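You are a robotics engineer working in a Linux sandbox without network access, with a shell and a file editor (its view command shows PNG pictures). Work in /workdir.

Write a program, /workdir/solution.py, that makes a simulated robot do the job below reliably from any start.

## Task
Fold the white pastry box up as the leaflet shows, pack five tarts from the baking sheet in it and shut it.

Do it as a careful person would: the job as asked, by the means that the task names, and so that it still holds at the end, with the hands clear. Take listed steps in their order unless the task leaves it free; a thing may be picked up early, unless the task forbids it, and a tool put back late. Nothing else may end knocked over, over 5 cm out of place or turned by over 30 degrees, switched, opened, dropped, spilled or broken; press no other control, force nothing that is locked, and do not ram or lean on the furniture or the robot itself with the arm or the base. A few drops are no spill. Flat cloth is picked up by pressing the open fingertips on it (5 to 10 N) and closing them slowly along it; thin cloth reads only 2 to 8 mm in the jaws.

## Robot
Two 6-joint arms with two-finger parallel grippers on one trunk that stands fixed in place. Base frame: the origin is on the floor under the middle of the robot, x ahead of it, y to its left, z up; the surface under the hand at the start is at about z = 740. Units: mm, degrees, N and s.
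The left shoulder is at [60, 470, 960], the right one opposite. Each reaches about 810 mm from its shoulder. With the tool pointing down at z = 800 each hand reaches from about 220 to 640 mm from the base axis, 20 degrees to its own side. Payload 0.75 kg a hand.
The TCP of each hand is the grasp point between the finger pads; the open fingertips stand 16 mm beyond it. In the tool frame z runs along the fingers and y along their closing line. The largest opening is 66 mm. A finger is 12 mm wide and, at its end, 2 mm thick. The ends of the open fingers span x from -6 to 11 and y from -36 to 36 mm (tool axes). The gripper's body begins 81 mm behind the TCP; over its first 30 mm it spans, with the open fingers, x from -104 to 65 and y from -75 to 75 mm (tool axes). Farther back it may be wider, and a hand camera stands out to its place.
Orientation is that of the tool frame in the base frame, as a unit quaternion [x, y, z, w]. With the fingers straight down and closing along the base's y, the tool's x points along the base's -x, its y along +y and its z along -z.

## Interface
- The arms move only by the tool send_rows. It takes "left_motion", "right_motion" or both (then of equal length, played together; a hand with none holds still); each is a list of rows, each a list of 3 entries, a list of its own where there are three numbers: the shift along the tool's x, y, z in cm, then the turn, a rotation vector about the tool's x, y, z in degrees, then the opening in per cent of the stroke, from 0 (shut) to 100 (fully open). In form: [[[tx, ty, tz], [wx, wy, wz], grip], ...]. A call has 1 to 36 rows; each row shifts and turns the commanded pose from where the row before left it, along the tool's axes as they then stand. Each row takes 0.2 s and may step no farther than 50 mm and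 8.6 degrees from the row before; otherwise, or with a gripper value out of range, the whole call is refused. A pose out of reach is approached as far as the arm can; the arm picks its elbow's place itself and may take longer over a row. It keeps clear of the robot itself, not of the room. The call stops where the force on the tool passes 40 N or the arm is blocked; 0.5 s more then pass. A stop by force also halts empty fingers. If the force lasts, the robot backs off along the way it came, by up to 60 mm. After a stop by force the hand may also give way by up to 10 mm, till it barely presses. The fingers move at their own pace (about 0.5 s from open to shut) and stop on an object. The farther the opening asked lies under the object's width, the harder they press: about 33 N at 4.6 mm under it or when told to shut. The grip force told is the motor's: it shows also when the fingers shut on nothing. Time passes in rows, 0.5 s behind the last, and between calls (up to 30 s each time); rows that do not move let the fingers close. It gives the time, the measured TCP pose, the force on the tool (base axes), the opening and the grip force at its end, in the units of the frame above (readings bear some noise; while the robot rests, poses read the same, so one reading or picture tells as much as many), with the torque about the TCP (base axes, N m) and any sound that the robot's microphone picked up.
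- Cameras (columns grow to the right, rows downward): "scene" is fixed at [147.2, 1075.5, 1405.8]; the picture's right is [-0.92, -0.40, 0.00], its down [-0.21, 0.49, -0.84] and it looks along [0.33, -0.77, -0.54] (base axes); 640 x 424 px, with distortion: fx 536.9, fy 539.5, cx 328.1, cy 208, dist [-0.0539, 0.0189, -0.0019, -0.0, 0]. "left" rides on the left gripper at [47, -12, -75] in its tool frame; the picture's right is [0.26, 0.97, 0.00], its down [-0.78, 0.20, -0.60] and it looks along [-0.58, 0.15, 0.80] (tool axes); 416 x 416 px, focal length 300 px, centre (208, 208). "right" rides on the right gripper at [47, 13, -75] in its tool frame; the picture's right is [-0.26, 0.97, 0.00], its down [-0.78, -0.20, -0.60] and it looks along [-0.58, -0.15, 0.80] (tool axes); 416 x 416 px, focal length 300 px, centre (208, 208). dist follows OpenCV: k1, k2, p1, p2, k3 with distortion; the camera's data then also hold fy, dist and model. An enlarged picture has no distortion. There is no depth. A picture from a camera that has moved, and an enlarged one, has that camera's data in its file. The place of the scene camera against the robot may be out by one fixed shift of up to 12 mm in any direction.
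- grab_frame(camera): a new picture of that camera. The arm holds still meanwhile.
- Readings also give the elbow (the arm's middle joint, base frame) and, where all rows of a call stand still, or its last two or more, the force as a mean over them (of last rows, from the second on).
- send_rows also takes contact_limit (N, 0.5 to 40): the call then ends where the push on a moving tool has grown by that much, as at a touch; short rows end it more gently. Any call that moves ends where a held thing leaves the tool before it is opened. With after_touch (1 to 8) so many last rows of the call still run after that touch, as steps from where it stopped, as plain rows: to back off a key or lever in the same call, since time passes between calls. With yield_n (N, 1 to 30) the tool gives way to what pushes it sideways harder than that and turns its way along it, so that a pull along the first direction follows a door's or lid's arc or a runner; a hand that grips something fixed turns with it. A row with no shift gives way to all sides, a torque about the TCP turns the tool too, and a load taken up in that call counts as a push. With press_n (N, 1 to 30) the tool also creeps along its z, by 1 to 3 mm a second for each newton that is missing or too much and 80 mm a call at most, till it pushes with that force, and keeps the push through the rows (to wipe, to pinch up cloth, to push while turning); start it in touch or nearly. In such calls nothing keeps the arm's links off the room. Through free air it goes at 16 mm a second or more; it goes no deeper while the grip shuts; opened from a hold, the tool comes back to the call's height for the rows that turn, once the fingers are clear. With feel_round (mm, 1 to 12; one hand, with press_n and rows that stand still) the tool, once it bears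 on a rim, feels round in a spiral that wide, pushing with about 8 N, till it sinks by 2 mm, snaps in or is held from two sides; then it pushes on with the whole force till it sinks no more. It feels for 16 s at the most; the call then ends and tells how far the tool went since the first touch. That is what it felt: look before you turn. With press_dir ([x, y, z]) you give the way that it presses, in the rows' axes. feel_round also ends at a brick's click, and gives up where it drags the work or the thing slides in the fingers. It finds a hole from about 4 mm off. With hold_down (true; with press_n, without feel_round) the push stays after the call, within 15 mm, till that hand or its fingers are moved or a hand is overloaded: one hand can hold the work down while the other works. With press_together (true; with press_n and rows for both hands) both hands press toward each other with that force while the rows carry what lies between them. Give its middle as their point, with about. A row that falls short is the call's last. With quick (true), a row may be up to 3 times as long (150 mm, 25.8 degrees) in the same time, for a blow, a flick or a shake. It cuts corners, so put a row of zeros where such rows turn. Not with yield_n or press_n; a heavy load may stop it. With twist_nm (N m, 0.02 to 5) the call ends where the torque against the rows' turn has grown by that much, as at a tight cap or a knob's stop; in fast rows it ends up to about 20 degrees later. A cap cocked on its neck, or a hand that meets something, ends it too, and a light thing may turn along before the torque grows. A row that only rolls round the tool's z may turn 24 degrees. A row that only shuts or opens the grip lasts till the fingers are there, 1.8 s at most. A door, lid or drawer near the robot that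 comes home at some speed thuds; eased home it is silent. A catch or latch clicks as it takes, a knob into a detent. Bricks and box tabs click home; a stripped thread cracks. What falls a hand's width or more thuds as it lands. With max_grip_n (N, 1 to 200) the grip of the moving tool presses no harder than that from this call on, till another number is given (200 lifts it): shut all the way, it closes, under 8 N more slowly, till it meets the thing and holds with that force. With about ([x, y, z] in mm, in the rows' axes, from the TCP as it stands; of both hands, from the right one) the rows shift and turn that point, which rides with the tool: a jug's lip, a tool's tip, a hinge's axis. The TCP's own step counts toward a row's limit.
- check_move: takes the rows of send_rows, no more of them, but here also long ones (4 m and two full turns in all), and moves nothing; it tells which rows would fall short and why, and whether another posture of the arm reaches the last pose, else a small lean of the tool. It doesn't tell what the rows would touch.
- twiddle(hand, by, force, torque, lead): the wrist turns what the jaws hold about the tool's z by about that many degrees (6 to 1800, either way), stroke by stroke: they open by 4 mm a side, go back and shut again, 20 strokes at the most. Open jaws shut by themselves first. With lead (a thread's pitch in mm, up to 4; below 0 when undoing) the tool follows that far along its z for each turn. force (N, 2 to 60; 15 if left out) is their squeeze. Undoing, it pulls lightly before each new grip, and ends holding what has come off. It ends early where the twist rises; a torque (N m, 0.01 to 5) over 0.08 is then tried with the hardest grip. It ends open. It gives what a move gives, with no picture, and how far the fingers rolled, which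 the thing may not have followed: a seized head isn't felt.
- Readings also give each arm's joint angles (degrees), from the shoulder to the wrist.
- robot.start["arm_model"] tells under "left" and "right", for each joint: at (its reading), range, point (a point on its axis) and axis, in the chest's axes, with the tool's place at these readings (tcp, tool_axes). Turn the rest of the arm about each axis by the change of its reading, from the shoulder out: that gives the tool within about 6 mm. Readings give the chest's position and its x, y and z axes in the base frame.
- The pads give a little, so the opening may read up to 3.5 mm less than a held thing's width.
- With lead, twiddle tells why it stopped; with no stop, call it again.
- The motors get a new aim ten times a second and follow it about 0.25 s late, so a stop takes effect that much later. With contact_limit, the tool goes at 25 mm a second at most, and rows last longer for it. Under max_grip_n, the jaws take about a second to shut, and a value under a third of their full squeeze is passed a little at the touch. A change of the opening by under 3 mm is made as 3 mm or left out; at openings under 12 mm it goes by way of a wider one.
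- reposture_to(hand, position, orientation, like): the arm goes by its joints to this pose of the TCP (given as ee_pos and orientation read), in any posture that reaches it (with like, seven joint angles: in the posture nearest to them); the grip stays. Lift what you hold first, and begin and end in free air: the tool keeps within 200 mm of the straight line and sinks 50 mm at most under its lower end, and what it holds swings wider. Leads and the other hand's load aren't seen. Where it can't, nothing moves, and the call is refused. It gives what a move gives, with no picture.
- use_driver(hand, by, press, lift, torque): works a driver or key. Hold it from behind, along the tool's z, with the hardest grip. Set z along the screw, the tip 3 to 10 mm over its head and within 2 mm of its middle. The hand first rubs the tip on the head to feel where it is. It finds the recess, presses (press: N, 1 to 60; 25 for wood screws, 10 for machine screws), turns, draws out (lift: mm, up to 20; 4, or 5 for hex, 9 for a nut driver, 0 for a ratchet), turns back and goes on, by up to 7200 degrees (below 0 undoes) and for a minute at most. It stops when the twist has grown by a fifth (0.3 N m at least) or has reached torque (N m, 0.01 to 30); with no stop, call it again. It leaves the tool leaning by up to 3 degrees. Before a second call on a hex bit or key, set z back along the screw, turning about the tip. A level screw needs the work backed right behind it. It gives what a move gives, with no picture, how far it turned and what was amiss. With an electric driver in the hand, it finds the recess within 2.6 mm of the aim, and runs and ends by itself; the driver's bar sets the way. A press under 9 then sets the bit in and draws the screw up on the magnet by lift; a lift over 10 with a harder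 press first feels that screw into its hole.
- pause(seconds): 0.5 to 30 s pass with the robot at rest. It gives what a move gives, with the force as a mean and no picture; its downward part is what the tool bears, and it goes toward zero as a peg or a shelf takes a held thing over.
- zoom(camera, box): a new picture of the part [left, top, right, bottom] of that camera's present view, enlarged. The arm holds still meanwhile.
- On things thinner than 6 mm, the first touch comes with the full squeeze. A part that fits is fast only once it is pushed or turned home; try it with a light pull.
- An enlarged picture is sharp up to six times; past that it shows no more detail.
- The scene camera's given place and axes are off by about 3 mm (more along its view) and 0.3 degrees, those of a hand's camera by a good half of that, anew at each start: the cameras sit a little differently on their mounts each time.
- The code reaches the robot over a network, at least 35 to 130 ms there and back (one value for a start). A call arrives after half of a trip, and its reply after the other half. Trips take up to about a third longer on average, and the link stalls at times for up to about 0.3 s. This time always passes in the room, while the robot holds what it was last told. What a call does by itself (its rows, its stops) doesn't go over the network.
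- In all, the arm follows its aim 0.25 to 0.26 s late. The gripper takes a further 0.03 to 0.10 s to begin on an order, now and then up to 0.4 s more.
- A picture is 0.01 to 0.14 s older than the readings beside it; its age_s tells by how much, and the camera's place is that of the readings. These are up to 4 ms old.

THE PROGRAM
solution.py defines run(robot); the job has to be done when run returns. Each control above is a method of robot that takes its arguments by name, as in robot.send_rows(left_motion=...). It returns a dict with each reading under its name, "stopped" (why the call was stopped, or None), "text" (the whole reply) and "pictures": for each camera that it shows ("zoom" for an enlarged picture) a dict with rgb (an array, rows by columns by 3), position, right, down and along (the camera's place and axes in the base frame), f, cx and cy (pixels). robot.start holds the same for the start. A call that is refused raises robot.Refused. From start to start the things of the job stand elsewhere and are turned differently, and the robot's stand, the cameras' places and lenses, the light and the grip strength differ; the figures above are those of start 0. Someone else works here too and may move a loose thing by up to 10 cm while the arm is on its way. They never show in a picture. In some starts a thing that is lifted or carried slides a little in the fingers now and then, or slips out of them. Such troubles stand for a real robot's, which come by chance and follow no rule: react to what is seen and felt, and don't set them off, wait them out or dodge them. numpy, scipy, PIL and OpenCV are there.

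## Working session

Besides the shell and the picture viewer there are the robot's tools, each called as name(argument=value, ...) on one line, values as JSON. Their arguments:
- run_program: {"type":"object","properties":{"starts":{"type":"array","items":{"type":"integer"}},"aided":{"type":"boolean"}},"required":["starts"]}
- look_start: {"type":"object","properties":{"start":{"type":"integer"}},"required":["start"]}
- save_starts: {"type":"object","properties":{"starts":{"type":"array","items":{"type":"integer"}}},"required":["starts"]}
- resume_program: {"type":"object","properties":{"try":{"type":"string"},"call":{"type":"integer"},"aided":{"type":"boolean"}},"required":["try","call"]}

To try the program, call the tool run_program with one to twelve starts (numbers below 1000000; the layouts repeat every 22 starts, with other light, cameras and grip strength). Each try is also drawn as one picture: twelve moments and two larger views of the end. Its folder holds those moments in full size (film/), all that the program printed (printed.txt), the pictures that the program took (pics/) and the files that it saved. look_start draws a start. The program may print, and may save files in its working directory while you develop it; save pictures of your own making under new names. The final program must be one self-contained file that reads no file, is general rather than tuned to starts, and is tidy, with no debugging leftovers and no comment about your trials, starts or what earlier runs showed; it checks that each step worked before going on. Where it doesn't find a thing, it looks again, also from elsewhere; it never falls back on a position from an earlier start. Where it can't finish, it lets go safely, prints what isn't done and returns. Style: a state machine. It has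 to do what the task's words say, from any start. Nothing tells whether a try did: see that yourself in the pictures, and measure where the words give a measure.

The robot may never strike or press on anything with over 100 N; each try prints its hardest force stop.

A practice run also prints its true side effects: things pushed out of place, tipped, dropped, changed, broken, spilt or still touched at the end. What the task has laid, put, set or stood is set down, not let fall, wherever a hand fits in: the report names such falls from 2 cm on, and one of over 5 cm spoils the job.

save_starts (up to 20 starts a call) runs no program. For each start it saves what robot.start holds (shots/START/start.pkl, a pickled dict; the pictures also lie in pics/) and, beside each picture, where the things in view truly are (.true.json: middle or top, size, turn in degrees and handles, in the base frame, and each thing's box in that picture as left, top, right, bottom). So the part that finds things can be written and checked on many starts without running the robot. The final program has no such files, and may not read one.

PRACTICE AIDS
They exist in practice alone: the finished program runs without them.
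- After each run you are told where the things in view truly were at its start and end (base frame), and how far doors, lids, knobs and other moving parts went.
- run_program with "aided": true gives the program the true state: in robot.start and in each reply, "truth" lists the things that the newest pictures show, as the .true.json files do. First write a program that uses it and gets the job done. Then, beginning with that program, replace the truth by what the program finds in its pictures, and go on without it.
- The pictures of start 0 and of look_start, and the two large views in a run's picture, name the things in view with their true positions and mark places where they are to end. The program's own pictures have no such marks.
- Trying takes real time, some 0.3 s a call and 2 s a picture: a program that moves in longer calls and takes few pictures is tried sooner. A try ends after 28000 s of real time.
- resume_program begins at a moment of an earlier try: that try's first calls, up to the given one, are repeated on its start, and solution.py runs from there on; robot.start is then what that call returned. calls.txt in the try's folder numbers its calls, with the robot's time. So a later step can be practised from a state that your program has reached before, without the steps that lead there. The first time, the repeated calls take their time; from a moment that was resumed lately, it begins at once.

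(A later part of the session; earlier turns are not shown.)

```bash
cd /workdir; cat src/e_tarts.py dev/h.py dev/calib.py dev/e28.py dev/e27.py dev/e26.py dev/e25.py dev/e23.py dev/b.sh
```

```text
# ---------------------------------------------------------------- the tarts and their sheet

# in the order of packing: u, v and the tool's yaw in the box frame, so that the fingers clear walls and neighbours
SLOTS = np.array([(-24, -19, -19), (-23, 42, 35), (32, 57, -121), (18, -57, -91), (35, -2, 58)], float)
TART_GRIP, GENTLE = TABLE + 11.5, 3.5


def finger_room(place, yaw, others, box):
    """How far the open fingers round a tart stay from other tarts and from the tray's walls."""
    def fingers(width, depth):
        return place + np.array([(x, y) for x in (-width, 0, width) for y in (-depth, depth)]) @ rz(yaw)[:2, :2].T
    room = min([np.linalg.norm(fingers(8, 39) - other, axis=1).min() - TART_RADIUS for other in others] + [15])
    u, v, _ = apply(inv(box), np.c_[fingers(16, 50), np.zeros(6)]).T
    return min(room, (np.maximum(np.abs(u) - 68, np.abs(v) - 97) * (-1 if in_tray(box, place) else 1)).min())


def in_tray(box, place, margin=0.0):
    u, v, _ = apply(inv(box), (*place, TABLE))
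    return -68 + margin < u < 74 - margin and abs(v) < 99 - margin


class Packer(Hands):
    """Moves of the right hand at the tarts and the baking sheet."""

    def look_down(self, target, distance=300):
        """A picture from straight above a place on the table, with the camera's pose."""
        target = np.r_[target[:2], TABLE]
        away = bearing(target[:2] - (60, -470))
        self.travel({'right': self.viewpoint('right', tool(away, -14, away), target, distance)}, FULL_GAP, max_grip_n=200)
        return self.view('right')

    def tarts_in(self, shot, middle):
        return find_tarts(shot[0], self.belief.camera_pose(*shot), middle)

    def pick(self, place, others, turn):
        """Grip a tart gently and lift it, after a last look from just above. Tells whether it is in the fingers."""
        yaw = max(np.r_[-30:151:10.0], key=lambda a: finger_room(place, a, others, self.box) - abs(a - turn) / 60)

        def at(z):
            return touch(np.eye(4), np.r_[place, z], reaching('right', place, yaw))
        self.travel({'right': at(TABLE + 85).place}, FULL_GAP, max_grip_n=200)
        near = [tart for tart in self.tarts_in(self.view('right'), place) if np.linalg.norm(tart - place) < 15]
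        if not near:
            return False
        place = near[0]
        self.move('right', at(TART_TOP + 8))
        self.settle('right')
        self.move('right', at(TART_GRIP), mm=7)
        self.settle('right')
        self.grip(['right'], 0, 2, max_grip_n=GENTLE)
        self.probe('gripped')
        self.move('right', at(TART_GRIP + 56), mm=14)
        return 44 < self.arms['right'].gap < 58

    def set_down(self, slot):
        def at(z):
            return touch(self.box, np.r_[slot[:2], z - self.box[2, 3]], tool(slot[2]))
        self.move('right', at(TART_GRIP + 56), mm=25)
        self.settle('right')
        self.move('right', at(TART_GRIP + 22), mm=12)
        self.settle('right', mm=1)
        self.move('right', at(TART_GRIP - 2), mm=5)
        self.settle('right')
        self.probe('down')
        self.grip(['right'], 62, 2)
        self.move('right', at(TART_GRIP + 75), mm=15)

    def find_sheet(self, guess):
        """The sheet's pose and the tarts in sight, from a picture taken right over it."""
        for target in (guess, (440, -130), (440, -300), (540, -80), (350, -80)):
            for _ in range(3):
                shot = self.look_down(np.asarray(target, float), 330)
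                sheet, share = find_sheet(shot[0], self.belief.camera_pose(*shot), target)
                if share > 0.4 and np.linalg.norm(sheet[:2, 3] - target) < 45:
                    return sheet, self.tarts_in(shot, target)
                if share < 0.2:
                    break
                target = np.clip(sheet[:2, 3], (300, -400), (600, 20))
        raise Trouble('the baking sheet is not in sight')

    def slide_sheet(self, sheet, tarts, way):
        """Pinch the sheet's rim where no tart is near and slide it through these poses. Tells whether it did."""
        def merit(rim):
            room = min([np.linalg.norm(apply(sheet @ rim, (0, -16, 0))[:2] - tart) for tart in tarts] + [48])
            far = max(np.linalg.norm((frame @ rim)[:2, 3] - (60, -470)) for frame in [sheet] + way)
            return 10 * room - 0.3 * far - 10 * max(0, far - 550) - 0.5 * abs(rim[:2, 3] @ rim[:2, 0])
        rim = max((pose(turn=rz(turn)) @ pose((along * SHEET[turn // 90 % 2], SHEET[1 - turn // 90 % 2] - 2, 0))
                   for turn in range(0, 360, 90) for along in (0, 0.32, -0.32)), key=merit)
        yaws = [bearing((frame @ rim)[:2, 0]) for frame in (sheet, way[-1])]
        flip = min((0, 180), key=lambda flip: max(abs(wrapped(yaw + flip - 35)) for yaw in yaws))

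        def at(frame, w, press=0):
            return touch(frame @ rim, np.array([0, 0, w]), tool(flip), (0, 0, -press))
        self.travel({'right': at(sheet, 110).place}, FULL_GAP, max_grip_n=200)
        shot = self.view('right')
        finger = apply(sheet @ rim, (0, -16, 0))[:2]
        if not rim_shows(shot[0], self.belief.camera_pose(*shot), sheet @ rim) or any(
                np.linalg.norm(tart - finger) < 36 for tart in self.tarts_in(shot, finger)):
            return False
        self.move('right', Stop(at(sheet, 50).place, 22), at(sheet, 17))
        self.settle('right')
        self.move('right', at(sheet, 4.5), at(sheet, 4.5, 3), mm=4)
        self.grip(['right'], 0, 2)
        self.probe('rim')
        self.move('right', *[at(frame, 4.5) for start, end in zip([sheet] + way, way) for frame in between(start, end, 14, 3.5)])
        self.probe('slid')
        self.grip(['right'], 20)
        self.move('right', at(way[-1], 80))
        return True

# ---- dev harness
import pickle, time, os, glob, traceback
np.set_printoptions(precision=1,suppress=True,linewidth=220)
def log(*a):
    with open('log.txt','a') as f: print(*a,file=f)
class Counted:
    def __init__(s,r): s.r=r; s.n=0; s.start=r.start; s.Refused=r.Refused; s.truth=[]; s.known={}; G[0]=s
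    def __getattr__(s,k):
        def f(**kw):
            out=getattr(s.r,k)(**kw); s.n+=1
            if out.get('pictures') and 'truth' in out:
                s.truth=out['truth']; s.known.update({t['name']:t for t in s.truth})
            snd=[l for l in out.get('text','').split('\n') if not l.startswith(('left_','right_','clock','chest','taken','stops so far')) and 'allow a turn' not in l]
            if snd and k not in('zoom','grab_frame'): log('   >>',s.n,str(snd)[:230])
            return out
        return f
TN={'sideL':'left side','sideR':'right side','earFL':'left front ear','earFR':'right front ear','earBL':'left back ear','earBR':'right back ear','front':'front wall','top':'wall top','inner':'inner wall','back':'back wall','lid':'lid','flap':'lid flap','wingL':'left lid wing','wingR':'right lid wing'}
def tang(g,n): return g.robot.known.get('white pastry box '+TN[n],{}).get('now',0)
def tbox(g):
    t=g.robot.known.get('white pastry box'); return f"[{t['centre'][0]:.0f},{t['centre'][1]:.0f},{t['yaw']+90:.0f}"+(f",tilt{t['tilt']}]" if t['tilt'] else ']') if t else '[?]'
def tstr(g,names=TN): return tbox(g)+' '+' '.join(f'{n}={tang(g,n):.0f}' for n in names if abs(tang(g,n))>1.5)
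def bstr(g):
    b=g.belief
    return f"box{b.x[b.BOX][[0,1,5]].round()}{tbox(g)} "+' '.join(f'{n}={tang(g,n):.0f}'+(f'(seen {b.angle(n):.0f}{"" if b.sure(n) else "?"})' if abs(b.angle(n)-tang(g,n))>3 or not b.sure(n) else '') for n in TN if max(abs(b.angle(n)),abs(tang(g,n)))>2.5)
_survey=Belief.survey; NPIC=[0]; G=[None]
def overlay(b,shots,h=480):
    ims=[]
    for v,q in shots:
        k=h/v.size[1]; im=cv2.resize((255*(v.rgb/255)**.8).astype(np.uint8),None,fx=k,fy=k,interpolation=cv2.INTER_AREA); _,p,t,o,c=v.edges(b._seen_box(v,q,b.x),b.angles)
        for px in v.pixels(p): cv2.circle(im,tuple(int(a) for a in (px+.5)*k),1,(255,0,0),-1)
        ims.append(im[:h])
    return np.hstack(ims)[...,::-1]
def survey(s,shots):
    NPIC[0]+=1
    if len(shots)>1: pickle.dump(dict(x=s.x.copy(),P=s.P.copy(),mounts=s.mounts,kin={h:k.__dict__ for h,k in s.arms.items()},known=G[0].known,shots=[(v.camera,dict(rgb=v.rgb,position=v.told[:3,3],right=v.told[:3,0],down=v.told[:3,1],along=v.told[:3,2],f=v.focal[0],fy=v.focal[1],cx=v.centre[0]+.5,cy=v.centre[1]+.5),q) for v,q in shots]),open(f'survey{NPIC[0]:03d}.pkl','wb'))
    n=_survey(s,shots); cv2.imwrite(f'fit{NPIC[0]:03d}.jpg',overlay(s,shots))
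    if n<len(shots): log(f'   survey {NPIC[0]}: {n} of {len(shots)} fit')
    return n
Belief.survey=survey
def mark(g,name):
    b=g.belief; r=g.robot
    pickle.dump(dict(n=r.n,known=r.known,x=b.x,P=b.P,mounts=b.mounts,kin={h:k.__dict__ for h,k in b.arms.items()},arms={h:{k:v for k,v in a.__dict__.items() if k!='kinematics'} for h,a in g.arms.items()},extra={k:v for k,v in g.__dict__.items() if k not in('robot','belief','arms','reply','scene')}),open(f'mark_{name}.pkl','wb'))
    log(f'MARK {name} call {r.n} t={g.reply["clock"]:.0f}',bstr(g))
def restore(robot,run,name,cls=None):
    d=pickle.load(open(glob.glob(f'/workdir/runs/{run}*/mark_{name}.pkl')[0],'rb')); cls=cls or Packer
    g=cls.__new__(cls); g.robot=Counted(robot); g.robot.n=d['n']; g.robot.known=d.get('known',{}); g.reply=robot.start; g.heard=''; b=g.belief=Belief.__new__(Belief)
    b.x,b.P,b.mounts,b.arms=d['x'],d['P'],d['mounts'],{}; g.arms={}
    for h in HANDS:
        k=b.arms[h]=Kinematics.__new__(Kinematics); k.__dict__=d['kin'][h]; g.arms[h]=Arm(k); g.arms[h].__dict__.update(d['arms'][h])
    g.__dict__.update(d['extra']); g.scene=View('scene',g.robot.grab_frame(camera='scene')['pictures']['scene'])
    return g
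def which(robot,runs,name):
    """the mark among these runs whose hands stand where this resumed try begins"""
    best=(1e9,None)
    for f in sum([glob.glob(f'/workdir/runs/{r}*/mark_{name}.pkl') for r in runs.split()],[]):
        d=pickle.load(open(f,'rb')); best=min(best,(sum(np.abs(np.degrees(d['arms'][h]['q'])-np.array(robot.start[h+'_joint angles'])[Kinematics.JOINTS]).sum() for h in HANDS),f.split('/')[-2]))
    log('from',best[1],name,round(best[0],1)); return best[1]
def shot(g,tag,pt=(0,0,30),w=170):
    v=g.close_up(apply(g.box,pt),w)[0]
    im=(255*(v.rgb/255)**.7).astype(np.uint8); NPIC[0]+=1; cv2.putText(im,f'{NPIC[0]} {tag}',(5,20),0,.6,(255,255,0),2)
    cv2.imwrite(f'snap{NPIC[0]:03d}.jpg',im[...,::-1])
LAST={}; SHOT=[True]
def probe(g,tag,**k):
    if SHOT[0]: shot(g,tag,**k)
    g.robot.grab_frame(camera='scene')
    Bi=inv(g.box); o=[]
    for h in HANDS:
        a=g.arms[h]
        if g.at(h)[2,3]<860 or np.abs(a.wrench).max()>0: o.append(f"{h[0]}:lag{apply(Bi@g.bound_for(h),(2,0,16))-apply(Bi@g.at(h),(2,0,16))} F{np.array(g.reply[h+'_wrist_force']).round()} g{a.gap:.0f}")
    ch=[n for n in TN if abs(tang(g,n)-LAST.get(n,0))>2.5]; LAST.update({n:tang(g,n) for n in ch})
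    log(f'  {NPIC[0]}',tag,tbox(g),*[f'{n}={tang(g,n):.0f}' for n in ch],*o)
Hands.probe=probe
def step(g,name,f,*a,look=(),**k):
    try: f(*a,**k)
    except Trouble as e: log('TROUBLE',e); g.probe('trouble')
    g.inspect(*look); mark(g,name)
def guarded(f):
    def run(robot):
        try: f(robot)
        except Exception: log(traceback.format_exc()[-700:])
    return run
def keep(g,hand,name):
    v,q=g.view(hand); pickle.dump(dict(pic=dict(rgb=v.rgb,position=v.told[:3,3],right=v.told[:3,0],down=v.told[:3,1],along=v.told[:3,2],f=v.focal[0],cx=208,cy=208),camera=g.belief.camera_pose(v,q),truth=g.robot.truth,gap=g.arms[hand].gap,hand=hand),open(f'keep_{name}.pkl','wb'))
_read=Rig.read
def read(g,reply):
    _read(g,reply)
    with open('tele.pkl','ab') as f:
        for h,a in g.arms.items(): pickle.dump(dict(n=G[0].n,h=h,q=a.q,goal=a.goal,aim=a.kinematics.inverse(a.aim,a.q)[0],w=a.wrench,F=np.r_[reply[h+'_wrist_force'],reply[h+'_ft_torque']],J=a.kinematics.jacobian(a.q)[1],stopped=reply['stopped']),f)
Rig.read=read
PARK={'left':pose([300,400,980],tool(-20)),'right':pose([330,-250,980],tool(20))}
def calib(g):
    b=g.belief; v=View('scene',g.robot.start['pictures']['scene']); p,sc=find_blank(v,v.told)
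    b.expect_box(*p,8,3); b.survey([(v,None)])
    g.swing('right',PARK['right']); g.swing('left',g.viewpoint('left',tool(-20),apply(b.box_pose(),(0,0,0)),300))
    for h,views in (('left',[(-20,0,0,(0,0),300),(20,20,180,(-40,40),220),(-60,10,-60,(120,-40),230),(-100,15,-100,(0,-60),230),(30,20,-90,(-20,-20),250),(0,0,0,(0,-60),170)]),
                    ('right',[(75,25,70,(0,-40),380),(30,30,70,(60,-80),260),(120,25,70,(-30,-60),280),(75,15,70,(-30,-110),260)])):
        for yaw,lean,tw,t,d in views:
            T=g.viewpoint(h,tool(yaw,lean,tw),apply(b.box_pose(),(*t,0)),d)
            try: g.move(h,T,mm=42,degrees=7.5)
            except Trouble as e: log(e); continue
            f=g.look(h)
            if not f: log(h,'no fit')
        g.move(h,PARK[h])
def park(g):
    g.move('right',g.viewpoint('right',tool(45,-15,45),np.array([440,-130,745.]),370)); keep(g,'right','over')
    t=g.robot.known['baking sheet']; S=pose((*t['centre'][:2],740),rz(t['yaw'])); tarts=np.array([x['centre'] for x in g.robot.truth if x['name']=='tart'])
    g.move('right',g.viewpoint('right',tool(45,-10,45),S[:3,3],300)); keep(g,'right','sheet')
    corners=apply(S,[(a*85,b*125,0) for a in (1,-1) for b in (1,-1)]); shift=np.array([400-S[0,3],min(0,-215-corners[:,1].max()),0])
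    best=(-1e9,)
    for n,(a,b) in ((0,(83,0)),(0,(83,39)),(0,(83,-39)),(180,(-83,0)),(180,(-83,39)),(180,(-83,-39)),(90,(0,123)),(-90,(0,-123))):
        inner=apply(S,np.r_[np.array([a,b])-12*unit(n),0]); room=np.linalg.norm(tarts[:,:2]-inner[:2],axis=1).min()
        best=max(best,(min(room,48)*10-apply(S,(a,b,0))[1],n,a,b))
    _,n,a,b=best; yaw=(n+t['yaw']+90-30+90)%180-90+30; turn=tool(yaw); p=apply(S,(a,b,5)); W=np.eye(4); log('sheet',t['centre'],t['yaw'],'grip',a,b,'yaw',yaw,'shift',shift)
    g.move('right',touch(W,p+(0,0,70),turn,opening=26),touch(W,p+(0,0,15),turn),max_grip_n=200); g.settle('right')
    g.move('right',touch(W,p,turn),touch(W,p,turn,(0,0,-4)),mm=4); g.grip(['right'],0,2); g.probe('rim',pt=apply(inv(g.box),p))
    g.move('right',touch(W,p,turn),touch(W,p+shift,turn),mm=12); g.probe('parked',pt=apply(inv(g.box),p+shift)); g.grip(['right'],20)
    g.move('right',touch(W,p+shift+(0,0,80),turn),g.viewpoint('right',tool(10,-10,10),S[:3,3]+shift,300)); keep(g,'right','parked'); t=g.robot.known['baking sheet']; log('sheet',t['centre'],t['yaw'])
    g.move('right',PARK['right'])
def ttarts(g):
    t=g.robot.known['white pastry box']; B=inv(pose(t['centre'],rz(t['yaw']+90)))
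    return [(apply(B,x['centre']).round().tolist(),x.get('tilt')) for x in g.robot.truth if x['name']=='tart' and np.linalg.norm(apply(B,x['centre']))<120]
@guarded
def run(robot):
    g=restore(robot,which(robot,'055','flap'),'flap')
    g.belief.expect_angle('back',44,1); g.belief.expect_angle('lid',6,1); SHOT[0]=False
    def pr(g,t):
        v,q=g.view('right'); NPIC[0]+=1; cv2.imwrite(f'snap{NPIC[0]:03d}.jpg',v.rgb[...,::-1]); probe(g,t)
    Hands.probe=pr
    g.aside('left'); home=np.array([470,-300.])
    t=g.robot.known['baking sheet']; S=pose((401,-363,740),rz(137)); tarts=g.tarts_in(g.look_down(S[:2,3]),S[:2,3]); goal=pose((*home,740),rz(90))
    log(g.slide_sheet(S,tarts,[pose((500,-335,740),rz(110)),goal])); S,tarts=g.find_sheet(home); log(S[:2,3],bearing(S[:2,0]),len(tarts),g.robot.known['baking sheet']['centre'])
    for slot in SLOTS:
        tarts=g.tarts_in(g.look_down(home),home); log(len(tarts),np.array(tarts).ravel())
        tarts.sort(key=lambda t:t[1]); ok=g.pick(tarts[0],tarts[1:],slot[2]+90); log('picked',ok,g.arms['right'].gap)
        if ok: g.set_down(slot)
        s=g.look_down(g.box[:2,3]); g.belief.doubt_box(4,2); n=g.belief.survey([s]); log(n,bstr(g)[:34],'seen',[apply(inv(g.box),(*t,0))[:2].round().tolist() for t in g.tarts_in(s,g.box[:2,3]) if in_tray(g.box,t)],'true',ttarts(g))
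    g.inspect((60,0,60)); mark(g,'packed')
@guarded
def run(robot):
    g=restore(robot,which(robot,'054','turned'),'turned')
    Hands.probe=lambda g,t: probe(g,t,pt=(230,0,40),w=150)
    step(g,'flap',g.fold_flap,look=[(130,0,0)])
    Hands.probe=lambda g,t: probe(g,t,pt=(90,0,70),w=230)
    step(g,'raised',g.raise_lid,183,108,look=[(60,0,60)])
    Hands.probe=lambda g,t: probe(g,t,pt=(0,0,60),w=190)
    if tang(g,'flap')>90: g.shut_lid()
@guarded
def run(robot):
    g=restore(robot,which(robot,'053','rolled'),'rolled')
    for name, angle in (('front', 90), ('top', 84), ('inner', 96)): g.belief.expect_angle(name, angle, 2)
    g.belief.doubt_box(5,2); g.inspect(); log(bstr(g))
    g.seat_front(); step(g,'near',g.carry,275,10,0,look=[(130,0,0)])
    Hands.probe=lambda g,t: probe(g,t,pt=(185,0,30),w=170)
    for h in HANDS:
        n='wing'+h[0].upper(); step(g,n,g.fold_over,h,n,185,36.7,163,120,look=[(130,0,0)])
    step(g,'turned',g.carry,370,-115,90,look=[(130,0,0)])
    step(g,'flap',g.fold_over,'left','flap',0,37.2,88,115,look=[(130,0,0)])
    Hands.probe=lambda g,t: probe(g,t,pt=(100,0,80),w=260)
    step(g,'raised',g.raise_lid,183,110,look=[(60,0,60)])
@guarded
def run(robot):
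    g=restore(robot,which(robot,'047','poked'),'poked')
    Hands.probe=lambda g,t: probe(g,t,pt=(-65,0,45),w=115)
    step(g,'rolled',g.roll_front)
@guarded
def run(robot):
    g=restore(robot,which(robot,'032','cal'),'cal')
    for h in HANDS: step(g,'side'+h[0].upper(),g.raise_side,h)
    if min(g.belief.angle(n) for n in ('sideL','sideR'))<70: return
    for k,e in enumerate((dict(left='earFL',right='earBR'),dict(left='earBL',right='earFR'))): step(g,f'ears{k}',g.turn_ears,e)
    g.place_box(440,20); log(bstr(g))
    Hands.probe=lambda g,t: probe(g,t,pt=(-90,0,40),w=130)
    step(g,'poked',g.raise_front,look=[(-40,0,0)])
#!/bin/bash
cd /workdir; cat src/[a-e]_* dev/h.py dev/calib.py $(for f in "$@"; do echo dev/$f.py; done) > solution.py; python -m py_compile solution.py
```

```bash
cd /workdir; cat src/b_vision.py
```

```text
# ---------------------------------------------------------------- pictures

TART_TOP, TART_RADIUS, SHEET = TABLE + 22, 27.0, np.array([85.0, 125.0])
FINGER_HULL = [(x, y, 18) for x in (-6, 10) for y in (31, 38)] + [(x, y, -45) for x in (-40, 26) for y in (31, 64)]

def sample(image, pixels):
    pixels = pixels.astype(np.float32)
    return cv2.remap(image, pixels[..., 0], pixels[..., 1], cv2.INTER_LINEAR, borderMode=cv2.BORDER_REPLICATE)


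class View:
    """A picture, with the measures that tell how well a model's edges lie on it."""

    def __init__(self, camera, picture, mount=None):
        self.camera, self.rgb, self.mount = camera, picture['rgb'], mount
        self.told = from_axes(picture['position'], picture['right'], picture['down'], picture['along'])
        self.focal = np.array([picture['f'], picture.get('fy', picture['f'])])
        self.centre = np.array([picture['cx'], picture['cy']]) - 0.5
        self.size = np.array(self.rgb.shape[1::-1])
        if 'dist' in picture:
            K = np.array([[self.focal[0], 0, self.centre[0]], [0, self.focal[1], self.centre[1]], [0, 0, 1]])
            self.rgb = cv2.undistort(self.rgb, K, np.array(picture['dist'], float))
        self.light = cv2.GaussianBlur(self.rgb[..., 0].astype(np.float32) + 12, (0, 0), 0.7)
        self.slopes = {}
        soft = cv2.GaussianBlur(self.rgb.astype(np.float32), (0, 0), 1.2) + 8
        self.green = np.float32(np.log(soft[..., 1] ** 2 / (soft[..., 0] * soft[..., 2])) > 0.33)
        dark = np.uint8((soft.max(2) < 0.36 * np.percentile(soft[..., 0], 97)) & (self.green == 0))
        self.dark = np.float32(cv2.dilate(cv2.erode(dark, np.ones((7, 7))), np.ones((13, 13))))

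    def slope(self, blur):
        """The direction in which the picture turns lighter, at this blur; short where it hardly does."""
        if blur not in self.slopes:
            smooth = cv2.GaussianBlur(np.log(self.light), (0, 0), blur)
            slope = np.dstack([cv2.Sobel(smooth, cv2.CV_32F, 1, 0), cv2.Sobel(smooth, cv2.CV_32F, 0, 1)]) / 8
            slope /= np.maximum(np.linalg.norm(slope, axis=2, keepdims=True), 0.06 / blur)
            slope[[0, -1]] = slope[:, [0, -1]] = 0
            self.slopes[blur] = slope
        return self.slopes[blur]

    def pixels(self, points):
        return points[..., :2] / np.maximum(points[..., 2:], 1) * self.focal + self.centre

    def inside(self, points, margin=3):
        pixels = self.pixels(points)
        return (points[..., 2] > 25) & (pixels > margin).all(-1) & (pixels < self.size - 1 - margin).all(-1)

    def normals(self, points, tangent, outward):
        pixels = self.pixels(points)
        along, out = self.pixels(points + tangent) - pixels, self.pixels(points + outward) - pixels
        normal = along[..., ::-1] * (1, -1) / (np.linalg.norm(along, axis=-1, keepdims=True) + 1e-9)
        return normal * np.sign((normal * out).sum(-1, keepdims=True))

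    def edges(self, box, angles, skip=()):
        """The model's edge samples in the picture, for the box's pose in the camera's frame.

        Panels that hang on the creases in skip are left out, and so is what the dark hands hide.
        """
        panel, points, tangent, outward, cut = visible_edges(angles, inv(box)[:3, 3])
        points, tangent, outward = apply(box, points), tangent @ box[:3, :3].T, outward @ box[:3, :3].T
        keep = self.inside(points) & ~CARRIED[panel][:, list(skip)].any(1)
        keep[keep] = sample(self.dark, self.pixels(points[None, keep]))[0] < 0.5 if keep.any() else False
        return panel[keep], points[keep], tangent[keep], outward[keep], cut[keep]

    def support(self, points, tangent, outward, blur=2):
        """From 0 to 1 for each sample: how plainly the picture turns darker outward there."""
        fall = -(sample(self.slope(blur), self.pixels(points)) * self.normals(points, tangent, outward)).sum(-1)
        return np.clip(fall, 0, 1) ** 4

    def evidence(self, box, angles, crease, skip):
        """How much the picture speaks for the panels on this crease: edges for them, bare table against."""
        panel, points, tangent, outward, cut = self.edges(box, angles, skip)
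        own = cut & CARRIED[panel, crease]
        if not own.any():
            return 0.0
        bare = sample(self.green, self.pixels((points - 5 * outward)[None, own]))
        return (self.support(points[None, own], tangent[None, own], outward[None, own]) - 0.2 - bare).sum()

    def best_move(self, box, angles, moves, skip, blur=2):
        """The one of these moves (in the camera's frame) that lays the cut edges best on the picture."""
        _, points, tangent, outward, cut = self.edges(box, angles, skip)
        pick = np.nonzero(cut)[0][::max(1, cut.sum() // 150)]
        if not len(pick):
            return np.eye(4)
        R = moves[:, :3, :3].transpose(0, 2, 1)
        score = self.support(points[pick] @ R + moves[:, None, :3, 3], tangent[pick] @ R, outward[pick] @ R, blur)
        return moves[score.sum(1).argmax()]

    def offsets(self, pixels, normal, cut, reach):
        """How far along each normal the picture's edge lies, and how much that counts."""
        steps = np.arange(-reach - 1, reach + 1.01, 0.5)
        line = pixels[:, None] + steps[:, None] * normal[:, None]
        profile = sum(sample(self.light, line + k * normal[:, None, ::-1] * (1, -1)) for k in (-1.5, 0, 1.5))
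        fall = (profile[:, :-2] - profile[:, 2:]) / profile.max(1, keepdims=True)
        fall, steps = np.where(cut[:, None], fall, np.abs(fall)), steps[2:-2]
        before, here, after = fall[:, :-2], fall[:, 1:-1], fall[:, 2:]
        merit = ((here >= before) & (here > after)) * np.minimum(here, 0.12) * np.exp(-0.7 * (steps / reach) ** 2)
        best = np.arange(len(pixels)), merit.argmax(1)
        a, b, c = before[best], here[best], after[best]
        offset = steps[best[1]] + np.clip(0.25 * (a - c) / np.minimum(a - 2 * b + c, -1e-6), -0.5, 0.5)
        return offset, np.clip((b - 0.015) / 0.06, 0, 1) * (merit[best] > 0) * np.where(cut, 1, 0.3)

    def fit(self, box, prior_box, prior_angles, prior_information, skip):
        """Pull the model's edges onto the picture's. Gives pose, angles, their information and the matches."""
        angles = prior_angles
        for reach in (9, 6, 6, 4, 3, 3, 2.5):
            panel, points, tangent, outward, cut = self.edges(box, angles, skip)
            if len(panel) < 10:
                return None
            normal = self.normals(points, tangent, outward)
            offset, weight = self.offsets(self.pixels(points), normal, cut, reach)
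            pull = normal * self.focal / points[:, 2:]
            pull = np.c_[pull, -(pull * points[:, :2]).sum(1) / points[:, 2]]
            frames = box @ panel_frames(angles)
            axes = np.einsum('kij,kj->ki', frames[:, :3, :3], AXES)
            pivots = np.einsum('kij,kj->ki', frames[:, :3, :3], PIVOTS) + frames[:, :3, 3]
            swing = np.einsum('ni,nki->nk', pull, np.cross(axes, points[:, None] - pivots)) * CARRIED[panel]
            J = np.c_[pull, np.cross(points, pull), np.radians(swing)]
            strayed = np.r_[to_twist(box @ inv(prior_box)), angles - prior_angles]
            step = np.zeros(J.shape[1])
            for k in (2, 4, 6, 8):
                trust = J.T * weight / (1 + ((offset - J @ step) / max(0.6, reach / k)) ** 2) ** 2
                step = np.linalg.solve(trust @ J + prior_information, trust @ offset - prior_information @ strayed)
            box, angles = from_twist(step) @ box, angles + step[6:]
        matched = (np.abs(offset - J @ step) < 1.2) & (weight > 0.2)
        return Fit(box, angles, trust @ J, panel, self.pixels(points), matched)

    def from_above(self, camera, height, low, high, cell):
        """The picture laid on a level plane (rows along y, columns along x), and where it has data."""
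        x, y = np.meshgrid(np.arange(low[0], high[0], cell), np.arange(low[1], high[1], cell))
        points = apply(inv(camera), np.dstack([x, y, np.full(x.shape, height)]))
        return sample(self.rgb, self.pixels(points)).astype(np.float32), self.inside(points)


class Fit:
    def __init__(self, box, angles, information, panel, pixels, matched):
        self.box, self.angles, self.information = box, angles, information
        self.panel, self.pixels, self.matched = panel, pixels, matched

    def count(self, name):
        return int(self.matched[self.panel == INDEX[name]].sum())


def find_blank(view, camera):
    """The flat blank's x, y and heading anywhere on the table, with the share of its outline that shows."""
    low, high, cell, radius = np.array([-150, -650]), np.array([1050, 950]), 4.0, 80
    top, seen = view.from_above(camera, TABLE + 2 * HALF_CARD, low, high, cell)
    top = cv2.GaussianBlur(top, (0, 0), 0.8) + 8
    greenness = np.log(top[..., 1] ** 2 / (top[..., 0] * top[..., 2]))
    green = (seen & (greenness > 0.3)).astype(np.float32)
    pale = (seen & (greenness < 0.3) & (top[..., 0] > 1.3 * np.median(top[..., 0][green > 0]))).astype(np.float32)
    shape = MASKS.max(0)
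    best = (-np.inf,)
    for heading in range(-180, 180, 3):
        A = rz(heading)[:2, :2] / cell
        body = cv2.warpAffine(shape, np.c_[A, radius - A @ MASK_ORIGIN], (2 * radius + 1,) * 2)
        near = np.ones((7, 7), np.uint8)
        inner, outer = np.float32(body - cv2.erode(body, near)), np.float32(cv2.dilate(body, near) - body)
        score = cv2.filter2D(pale - green, -1, inner - outer + 0.15 * body, borderType=cv2.BORDER_CONSTANT)
        score /= (inner + outer + 0.15 * body).sum()
        row, col = np.unravel_index(score.argmax(), score.shape)
        best = max(best, (float(score[row, col]), low[0] + col * cell, low[1] + row * cell, heading))
    return best[1:], best[0]


def table_map(view, camera, height, middle, reach, cell):
    """The picture round a place, laid flat: its corner, where the open fingers leave it free, and its colours."""
    low = np.asarray(middle[:2]) - reach
    top, seen = view.from_above(camera, height, low, low + 2 * reach, cell)
    if view.camera in HANDS:
        for side in (1, -1):
            finger = [(x, side * y, z) for x, y, z in FINGER_HULL]
            points = apply(camera, apply(inv(view.mount), finger))
            rays = points - camera[:3, 3]
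            shadow = camera[:2, 3] + rays[:, :2] * (height - camera[2, 3]) / np.minimum(rays[:, 2:], -1)
            seen &= cv2.fillConvexPoly(np.ones(seen.shape, np.uint8), cv2.convexHull(np.int32((shadow - low) / cell)), 0) > 0
    red, green, blue = np.log(cv2.GaussianBlur(top, (0, 0), 0.8) + 8).transpose(2, 0, 1)
    return low, seen, red - green, 2 * green - red - blue, red


def find_tarts(view, camera, middle, reach=330):
    """The middles of the tarts that show whole, at the height of their rims."""
    low, seen, redness, _, _ = table_map(view, camera, TART_TOP - 2, middle, reach, 1.0)
    pastry = np.float32(seen & (redness > 0.13))
    distance = np.hypot(*np.mgrid[-33:34, -33:34])
    disc, ring = np.float32(distance < 24), np.float32((distance > 27) & (distance < 33))
    filled = cv2.filter2D(pastry, -1, disc / disc.sum())
    score = filled - 0.5 * cv2.filter2D(pastry, -1, ring / ring.sum()) + cv2.filter2D(np.float32(redness > 0.38) * seen, -1, disc / disc.sum())
    score[filled < 0.9] = 0
    found = []
    while score.max() > 1:
        row, col = np.unravel_index(score.argmax(), score.shape)
        found.append(low + (col, row))
        cv2.circle(score, (int(col), int(row)), 42, 0, -1)
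    return found


def sheet_map(view, camera, middle, reach, cell):
    """1 where the baking sheet may lie, -1 on bare table and on card, 0 where the picture does not tell."""
    low, seen, redness, greenness, light = table_map(view, camera, TABLE + 5, middle, reach, cell)
    table = seen & (greenness > 0.25) & (redness < 0)
    card = (light > np.median(light[table] if table.any() else light) + 0.75) & (redness < 0.13)
    return low, np.float32(seen * np.where(table | card, -1, 1))


def find_sheet(view, camera, middle, reach=400):
    """The baking sheet's pose, with the share of its outline that shows."""
    def search(cell, middle, reach, headings):
        low, kind = sheet_map(view, camera, middle, reach, cell)
        best, grid = (-np.inf,), cell * np.mgrid[-int(165 / cell):int(165 / cell) + 1, -int(165 / cell):int(165 / cell) + 1]
        for heading in headings:
            beyond = (np.abs(np.dstack(grid[::-1]) @ rz(heading)[:2, :2]) - SHEET).max(2)
            band = np.float32(np.clip(-beyond / cell, -1, 1) * (np.abs(beyond) < 3 * cell))
            score = cv2.filter2D(kind, -1, band / np.abs(band).sum(), borderType=cv2.BORDER_CONSTANT)
            row, col = np.unravel_index(score.argmax(), score.shape)
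            best = max(best, (float(score[row, col]), *(low + (col * cell, row * cell)), heading))
        return best
    _, x, y, heading = search(4.0, middle, reach, range(0, 180, 3))
    share, x, y, heading = search(1.5, (x, y), 190, heading + np.arange(-3, 3.1, 0.5))
    return pose((x, y, TABLE), rz(heading)), share


def rim_shows(view, camera, rim):
    """Whether the sheet's rim is at this frame, whose y axis points out of the sheet."""
    low, kind = sheet_map(view, camera, rim[:2, 3], 60, 1.0)
    inside, outside = (sample(kind, apply(rim, [[(x, y, 0) for x in range(-25, 26, 5)]])[..., :2] - low).mean() for y in (-6, 10))
    return inside - outside > 0.8


# ---------------------------------------------------------------- what is known

class Belief:
    """A Kalman filter over the errors of arms and cameras, the box's pose and its creases' angles."""
    OFFSETS = {'left': slice(0, 6), 'right': slice(15, 21)}
    BASE = {'left': slice(6, 9), 'right': slice(21, 24)}
    MOUNT = {'left': slice(9, 15), 'right': slice(24, 30), 'scene': slice(30, 36)}
    BOX, ANGLES = slice(36, 42), slice(42, 42 + len(PANELS))
    VIEW_NOISE = np.r_[[0.3] * 3, np.radians([0.07] * 3), [0.3] * len(PANELS)]

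    def __init__(self, start):
        chest = np.array(start['chest position'])
        self.arms = {hand: Kinematics(start['arm_model'][hand], chest) for hand in HANDS}
        self.mounts = {hand: inv(self.arms[hand].tcp) @ View(hand, start['pictures'][hand]).told for hand in HANDS}
        arm = np.r_[np.radians([1, 1, 1, 2, 3, 3]), [4] * 3, [1.7] * 3, np.radians([0.2] * 3)]
        spread = np.r_[arm, arm, [8] * 3, np.radians([0.35] * 3), 1, 1, 0.05, 0.01, 0.01, 1, [0.01] * len(PANELS)]
        self.x, self.P = np.zeros(len(spread)), np.diag(spread ** 2)
        self.x[self.BOX][2] = TABLE + HALF_CARD

    def tool_pose(self, hand, q, x=None):
        x = self.x if x is None else x
        return pose(x[self.BASE[hand]]) @ self.arms[hand].forward(q + x[self.OFFSETS[hand]])

    def joints_for(self, hand, goal, near):
        offsets = self.x[self.OFFSETS[hand]]
        q, miss = self.arms[hand].inverse(pose(-self.x[self.BASE[hand]]) @ goal, near + offsets)
        return q - offsets, miss

    def camera_pose(self, view, q, x=None):
        x = self.x if x is None else x
        mounted = view.told if q is None else self.tool_pose(view.camera, q, x) @ self.mounts[view.camera]
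        return mounted @ from_twist(x[self.MOUNT[view.camera]])

    def box_pose(self, x=None):
        b = (self.x if x is None else x)[self.BOX]
        return pose(b[:3], rz(b[5]) @ ry(b[4]) @ rx(b[3]))

    @property
    def angles(self):
        return self.x[self.ANGLES]

    def angle(self, name):
        return self.angles[INDEX[name]]

    def _reset(self, i, value, spread):
        self.x[i], self.P[i], self.P[:, i] = value, 0, 0
        self.P[i, i] = spread ** 2

    def expect_box(self, x, y, heading, mm, degrees):
        for k, value, spread in ((0, x, mm), (1, y, mm), (5, heading, degrees)):
            self._reset(self.BOX.start + k, value, spread)

    def doubt_box(self, mm, degrees):
        for k, spread in ((0, mm), (1, mm), (5, degrees)):
            self.P[self.BOX.start + k, self.BOX.start + k] += spread ** 2

    def expect_angle(self, name, value, spread):
        self._reset(self.ANGLES.start + INDEX[name], value, spread)

    def _seen_box(self, view, q, x):
        return inv(self.camera_pose(view, q, x)) @ self.box_pose(x)

    def _sensitivity(self, view, q, x):
        back = inv(self._seen_box(view, q, x))
        H = np.zeros((6 + len(PANELS), len(x)))
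        H[6:, self.ANGLES] = np.eye(len(PANELS))
        for i, nudge in enumerate(np.eye(len(x))[:self.ANGLES.start] * 1e-5):
            H[:6, i] = to_twist(self._seen_box(view, q, x + nudge) @ back) / 1e-5
        return H

    def _search_turn(self, view, box, span, skip):
        steps = np.arange(-span, span + 0.01, 0.7)
        turns = rot(np.radians([(a, b, c) for a in steps for b in steps for c in steps[::3]]))
        wrist = np.array([0, 0, -60.0])
        moves = np.array([pose(wrist - R @ wrist, R) for R in turns])
        return view.best_move(box, self.angles, moves, skip) @ box

    def _search_place(self, view, box, mm, degrees, skip):
        steps = np.linspace(-1, 1, 19)
        while True:
            cell = max(mm, 2 * degrees) / 9
            moves = np.array([pose(turn=rz(turn)) for turn in degrees * steps])[:, None].repeat(len(steps) ** 2, 1)
            moves[:, :, :2, 3] = mm * np.dstack(np.meshgrid(steps, steps)).reshape(-1, 2)
            blur = max(2, round(0.6 * cell * view.focal[0] / np.linalg.norm(box[:3, 3])))
            box = view.best_move(box, self.angles, box @ moves.reshape(-1, 4, 4) @ inv(box), skip, blur) @ box
            if cell < 3:
                return box
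            mm, degrees = 2.5 * cell, 1.2 * cell

    def _doubtful(self):
        return np.nonzero(np.diag(self.P)[self.ANGLES] > 4 ** 2)[0]

    def _search_angle(self, shots, boxes, i):
        """The angle of one crease that all pictures together speak for most, with that evidence."""
        span = 2 * np.sqrt(np.diag(self.P)[self.ANGLES][i])
        values = self.angles[i] + np.linspace(-span, span, int(span / 1.2) + 1)
        skip = [j for j in self._doubtful() if j != i]
        scores = [sum(view.evidence(box, np.where(np.arange(len(PANELS)) == i, value, self.angles), i, skip)
                      for (view, _), box in zip(shots, boxes)) for value in values]
        best = np.argmax(scores - 2 * ((values - self.angles[i]) / span) ** 2)
        return values[best], scores[best]

    def measure(self, view, q):
        """Fit the box to a picture, leaving out the panels that are in doubt. Gives None if it does not fit."""
        box = prior = self._seen_box(view, q, self.x)
        H = self._sensitivity(view, q, self.x)
        S = H @ self.P @ H.T + np.diag(self.VIEW_NOISE ** 2)
        spread, skip = np.sqrt(np.diag(self.P))[self.BOX], self._doubtful()
        tilt = np.degrees(np.sqrt(np.diag(H[3:6, :36] @ self.P[:36, :36] @ H[3:6, :36].T))).max()
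        if tilt > 1.2:
            box = self._search_turn(view, box, 8.4, skip)
        elif spread[:2].max() > 3.5:
            box = self._search_place(view, box, 2 * spread[:2].max(), 2 * spread[5], skip)
        fit = view.fit(box, prior, self.angles.copy(), np.linalg.inv(S), skip)
        return fit if fit and fit.matched.sum() >= max(25, 0.5 * len(fit.matched)) else None

    def survey(self, shots):
        """Learn from pictures of one moment: first the box's place, then the creases in doubt.

        Gives the number of pictures that fit. A crease that none of them shows stays in doubt.
        """
        def learn():
            fitting = 0
            for view, q in shots:
                fit = self.measure(view, q)
                if fit:
                    self.absorb(view, q, fit)
                    fitting += 1
            return fitting
        fitting, doubtful = learn(), self._doubtful()
        if fitting and len(doubtful):
            boxes = [self._seen_box(view, q, self.x) for view, q in shots]
            for i in doubtful:
                value, evidence = self._search_angle(shots, boxes, i)
                if evidence > 4:
                    self._reset(self.ANGLES.start + i, value, 3)
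            learn()
        return fitting

    def sure(self, name):
        return INDEX[name] not in self._doubtful()

    def absorb(self, view, q, fit):
        """Take a fit into the filter."""
        x = self.x
        for _ in range(2):
            H = self._sensitivity(view, q, x)
            S = H @ self.P @ H.T + np.diag(self.VIEW_NOISE ** 2)
            gain = self.P @ H.T @ np.linalg.inv(S)
            surprise = np.r_[to_twist(fit.box @ inv(self._seen_box(view, q, x))), fit.angles - x[self.ANGLES]]
            x = self.x + gain @ (surprise + H @ (x - self.x))
        P = self.P - gain @ (S - np.linalg.inv(np.linalg.inv(S) + fit.information)) @ gain.T
        self.x, self.P = x, (P + P.T) / 2
```

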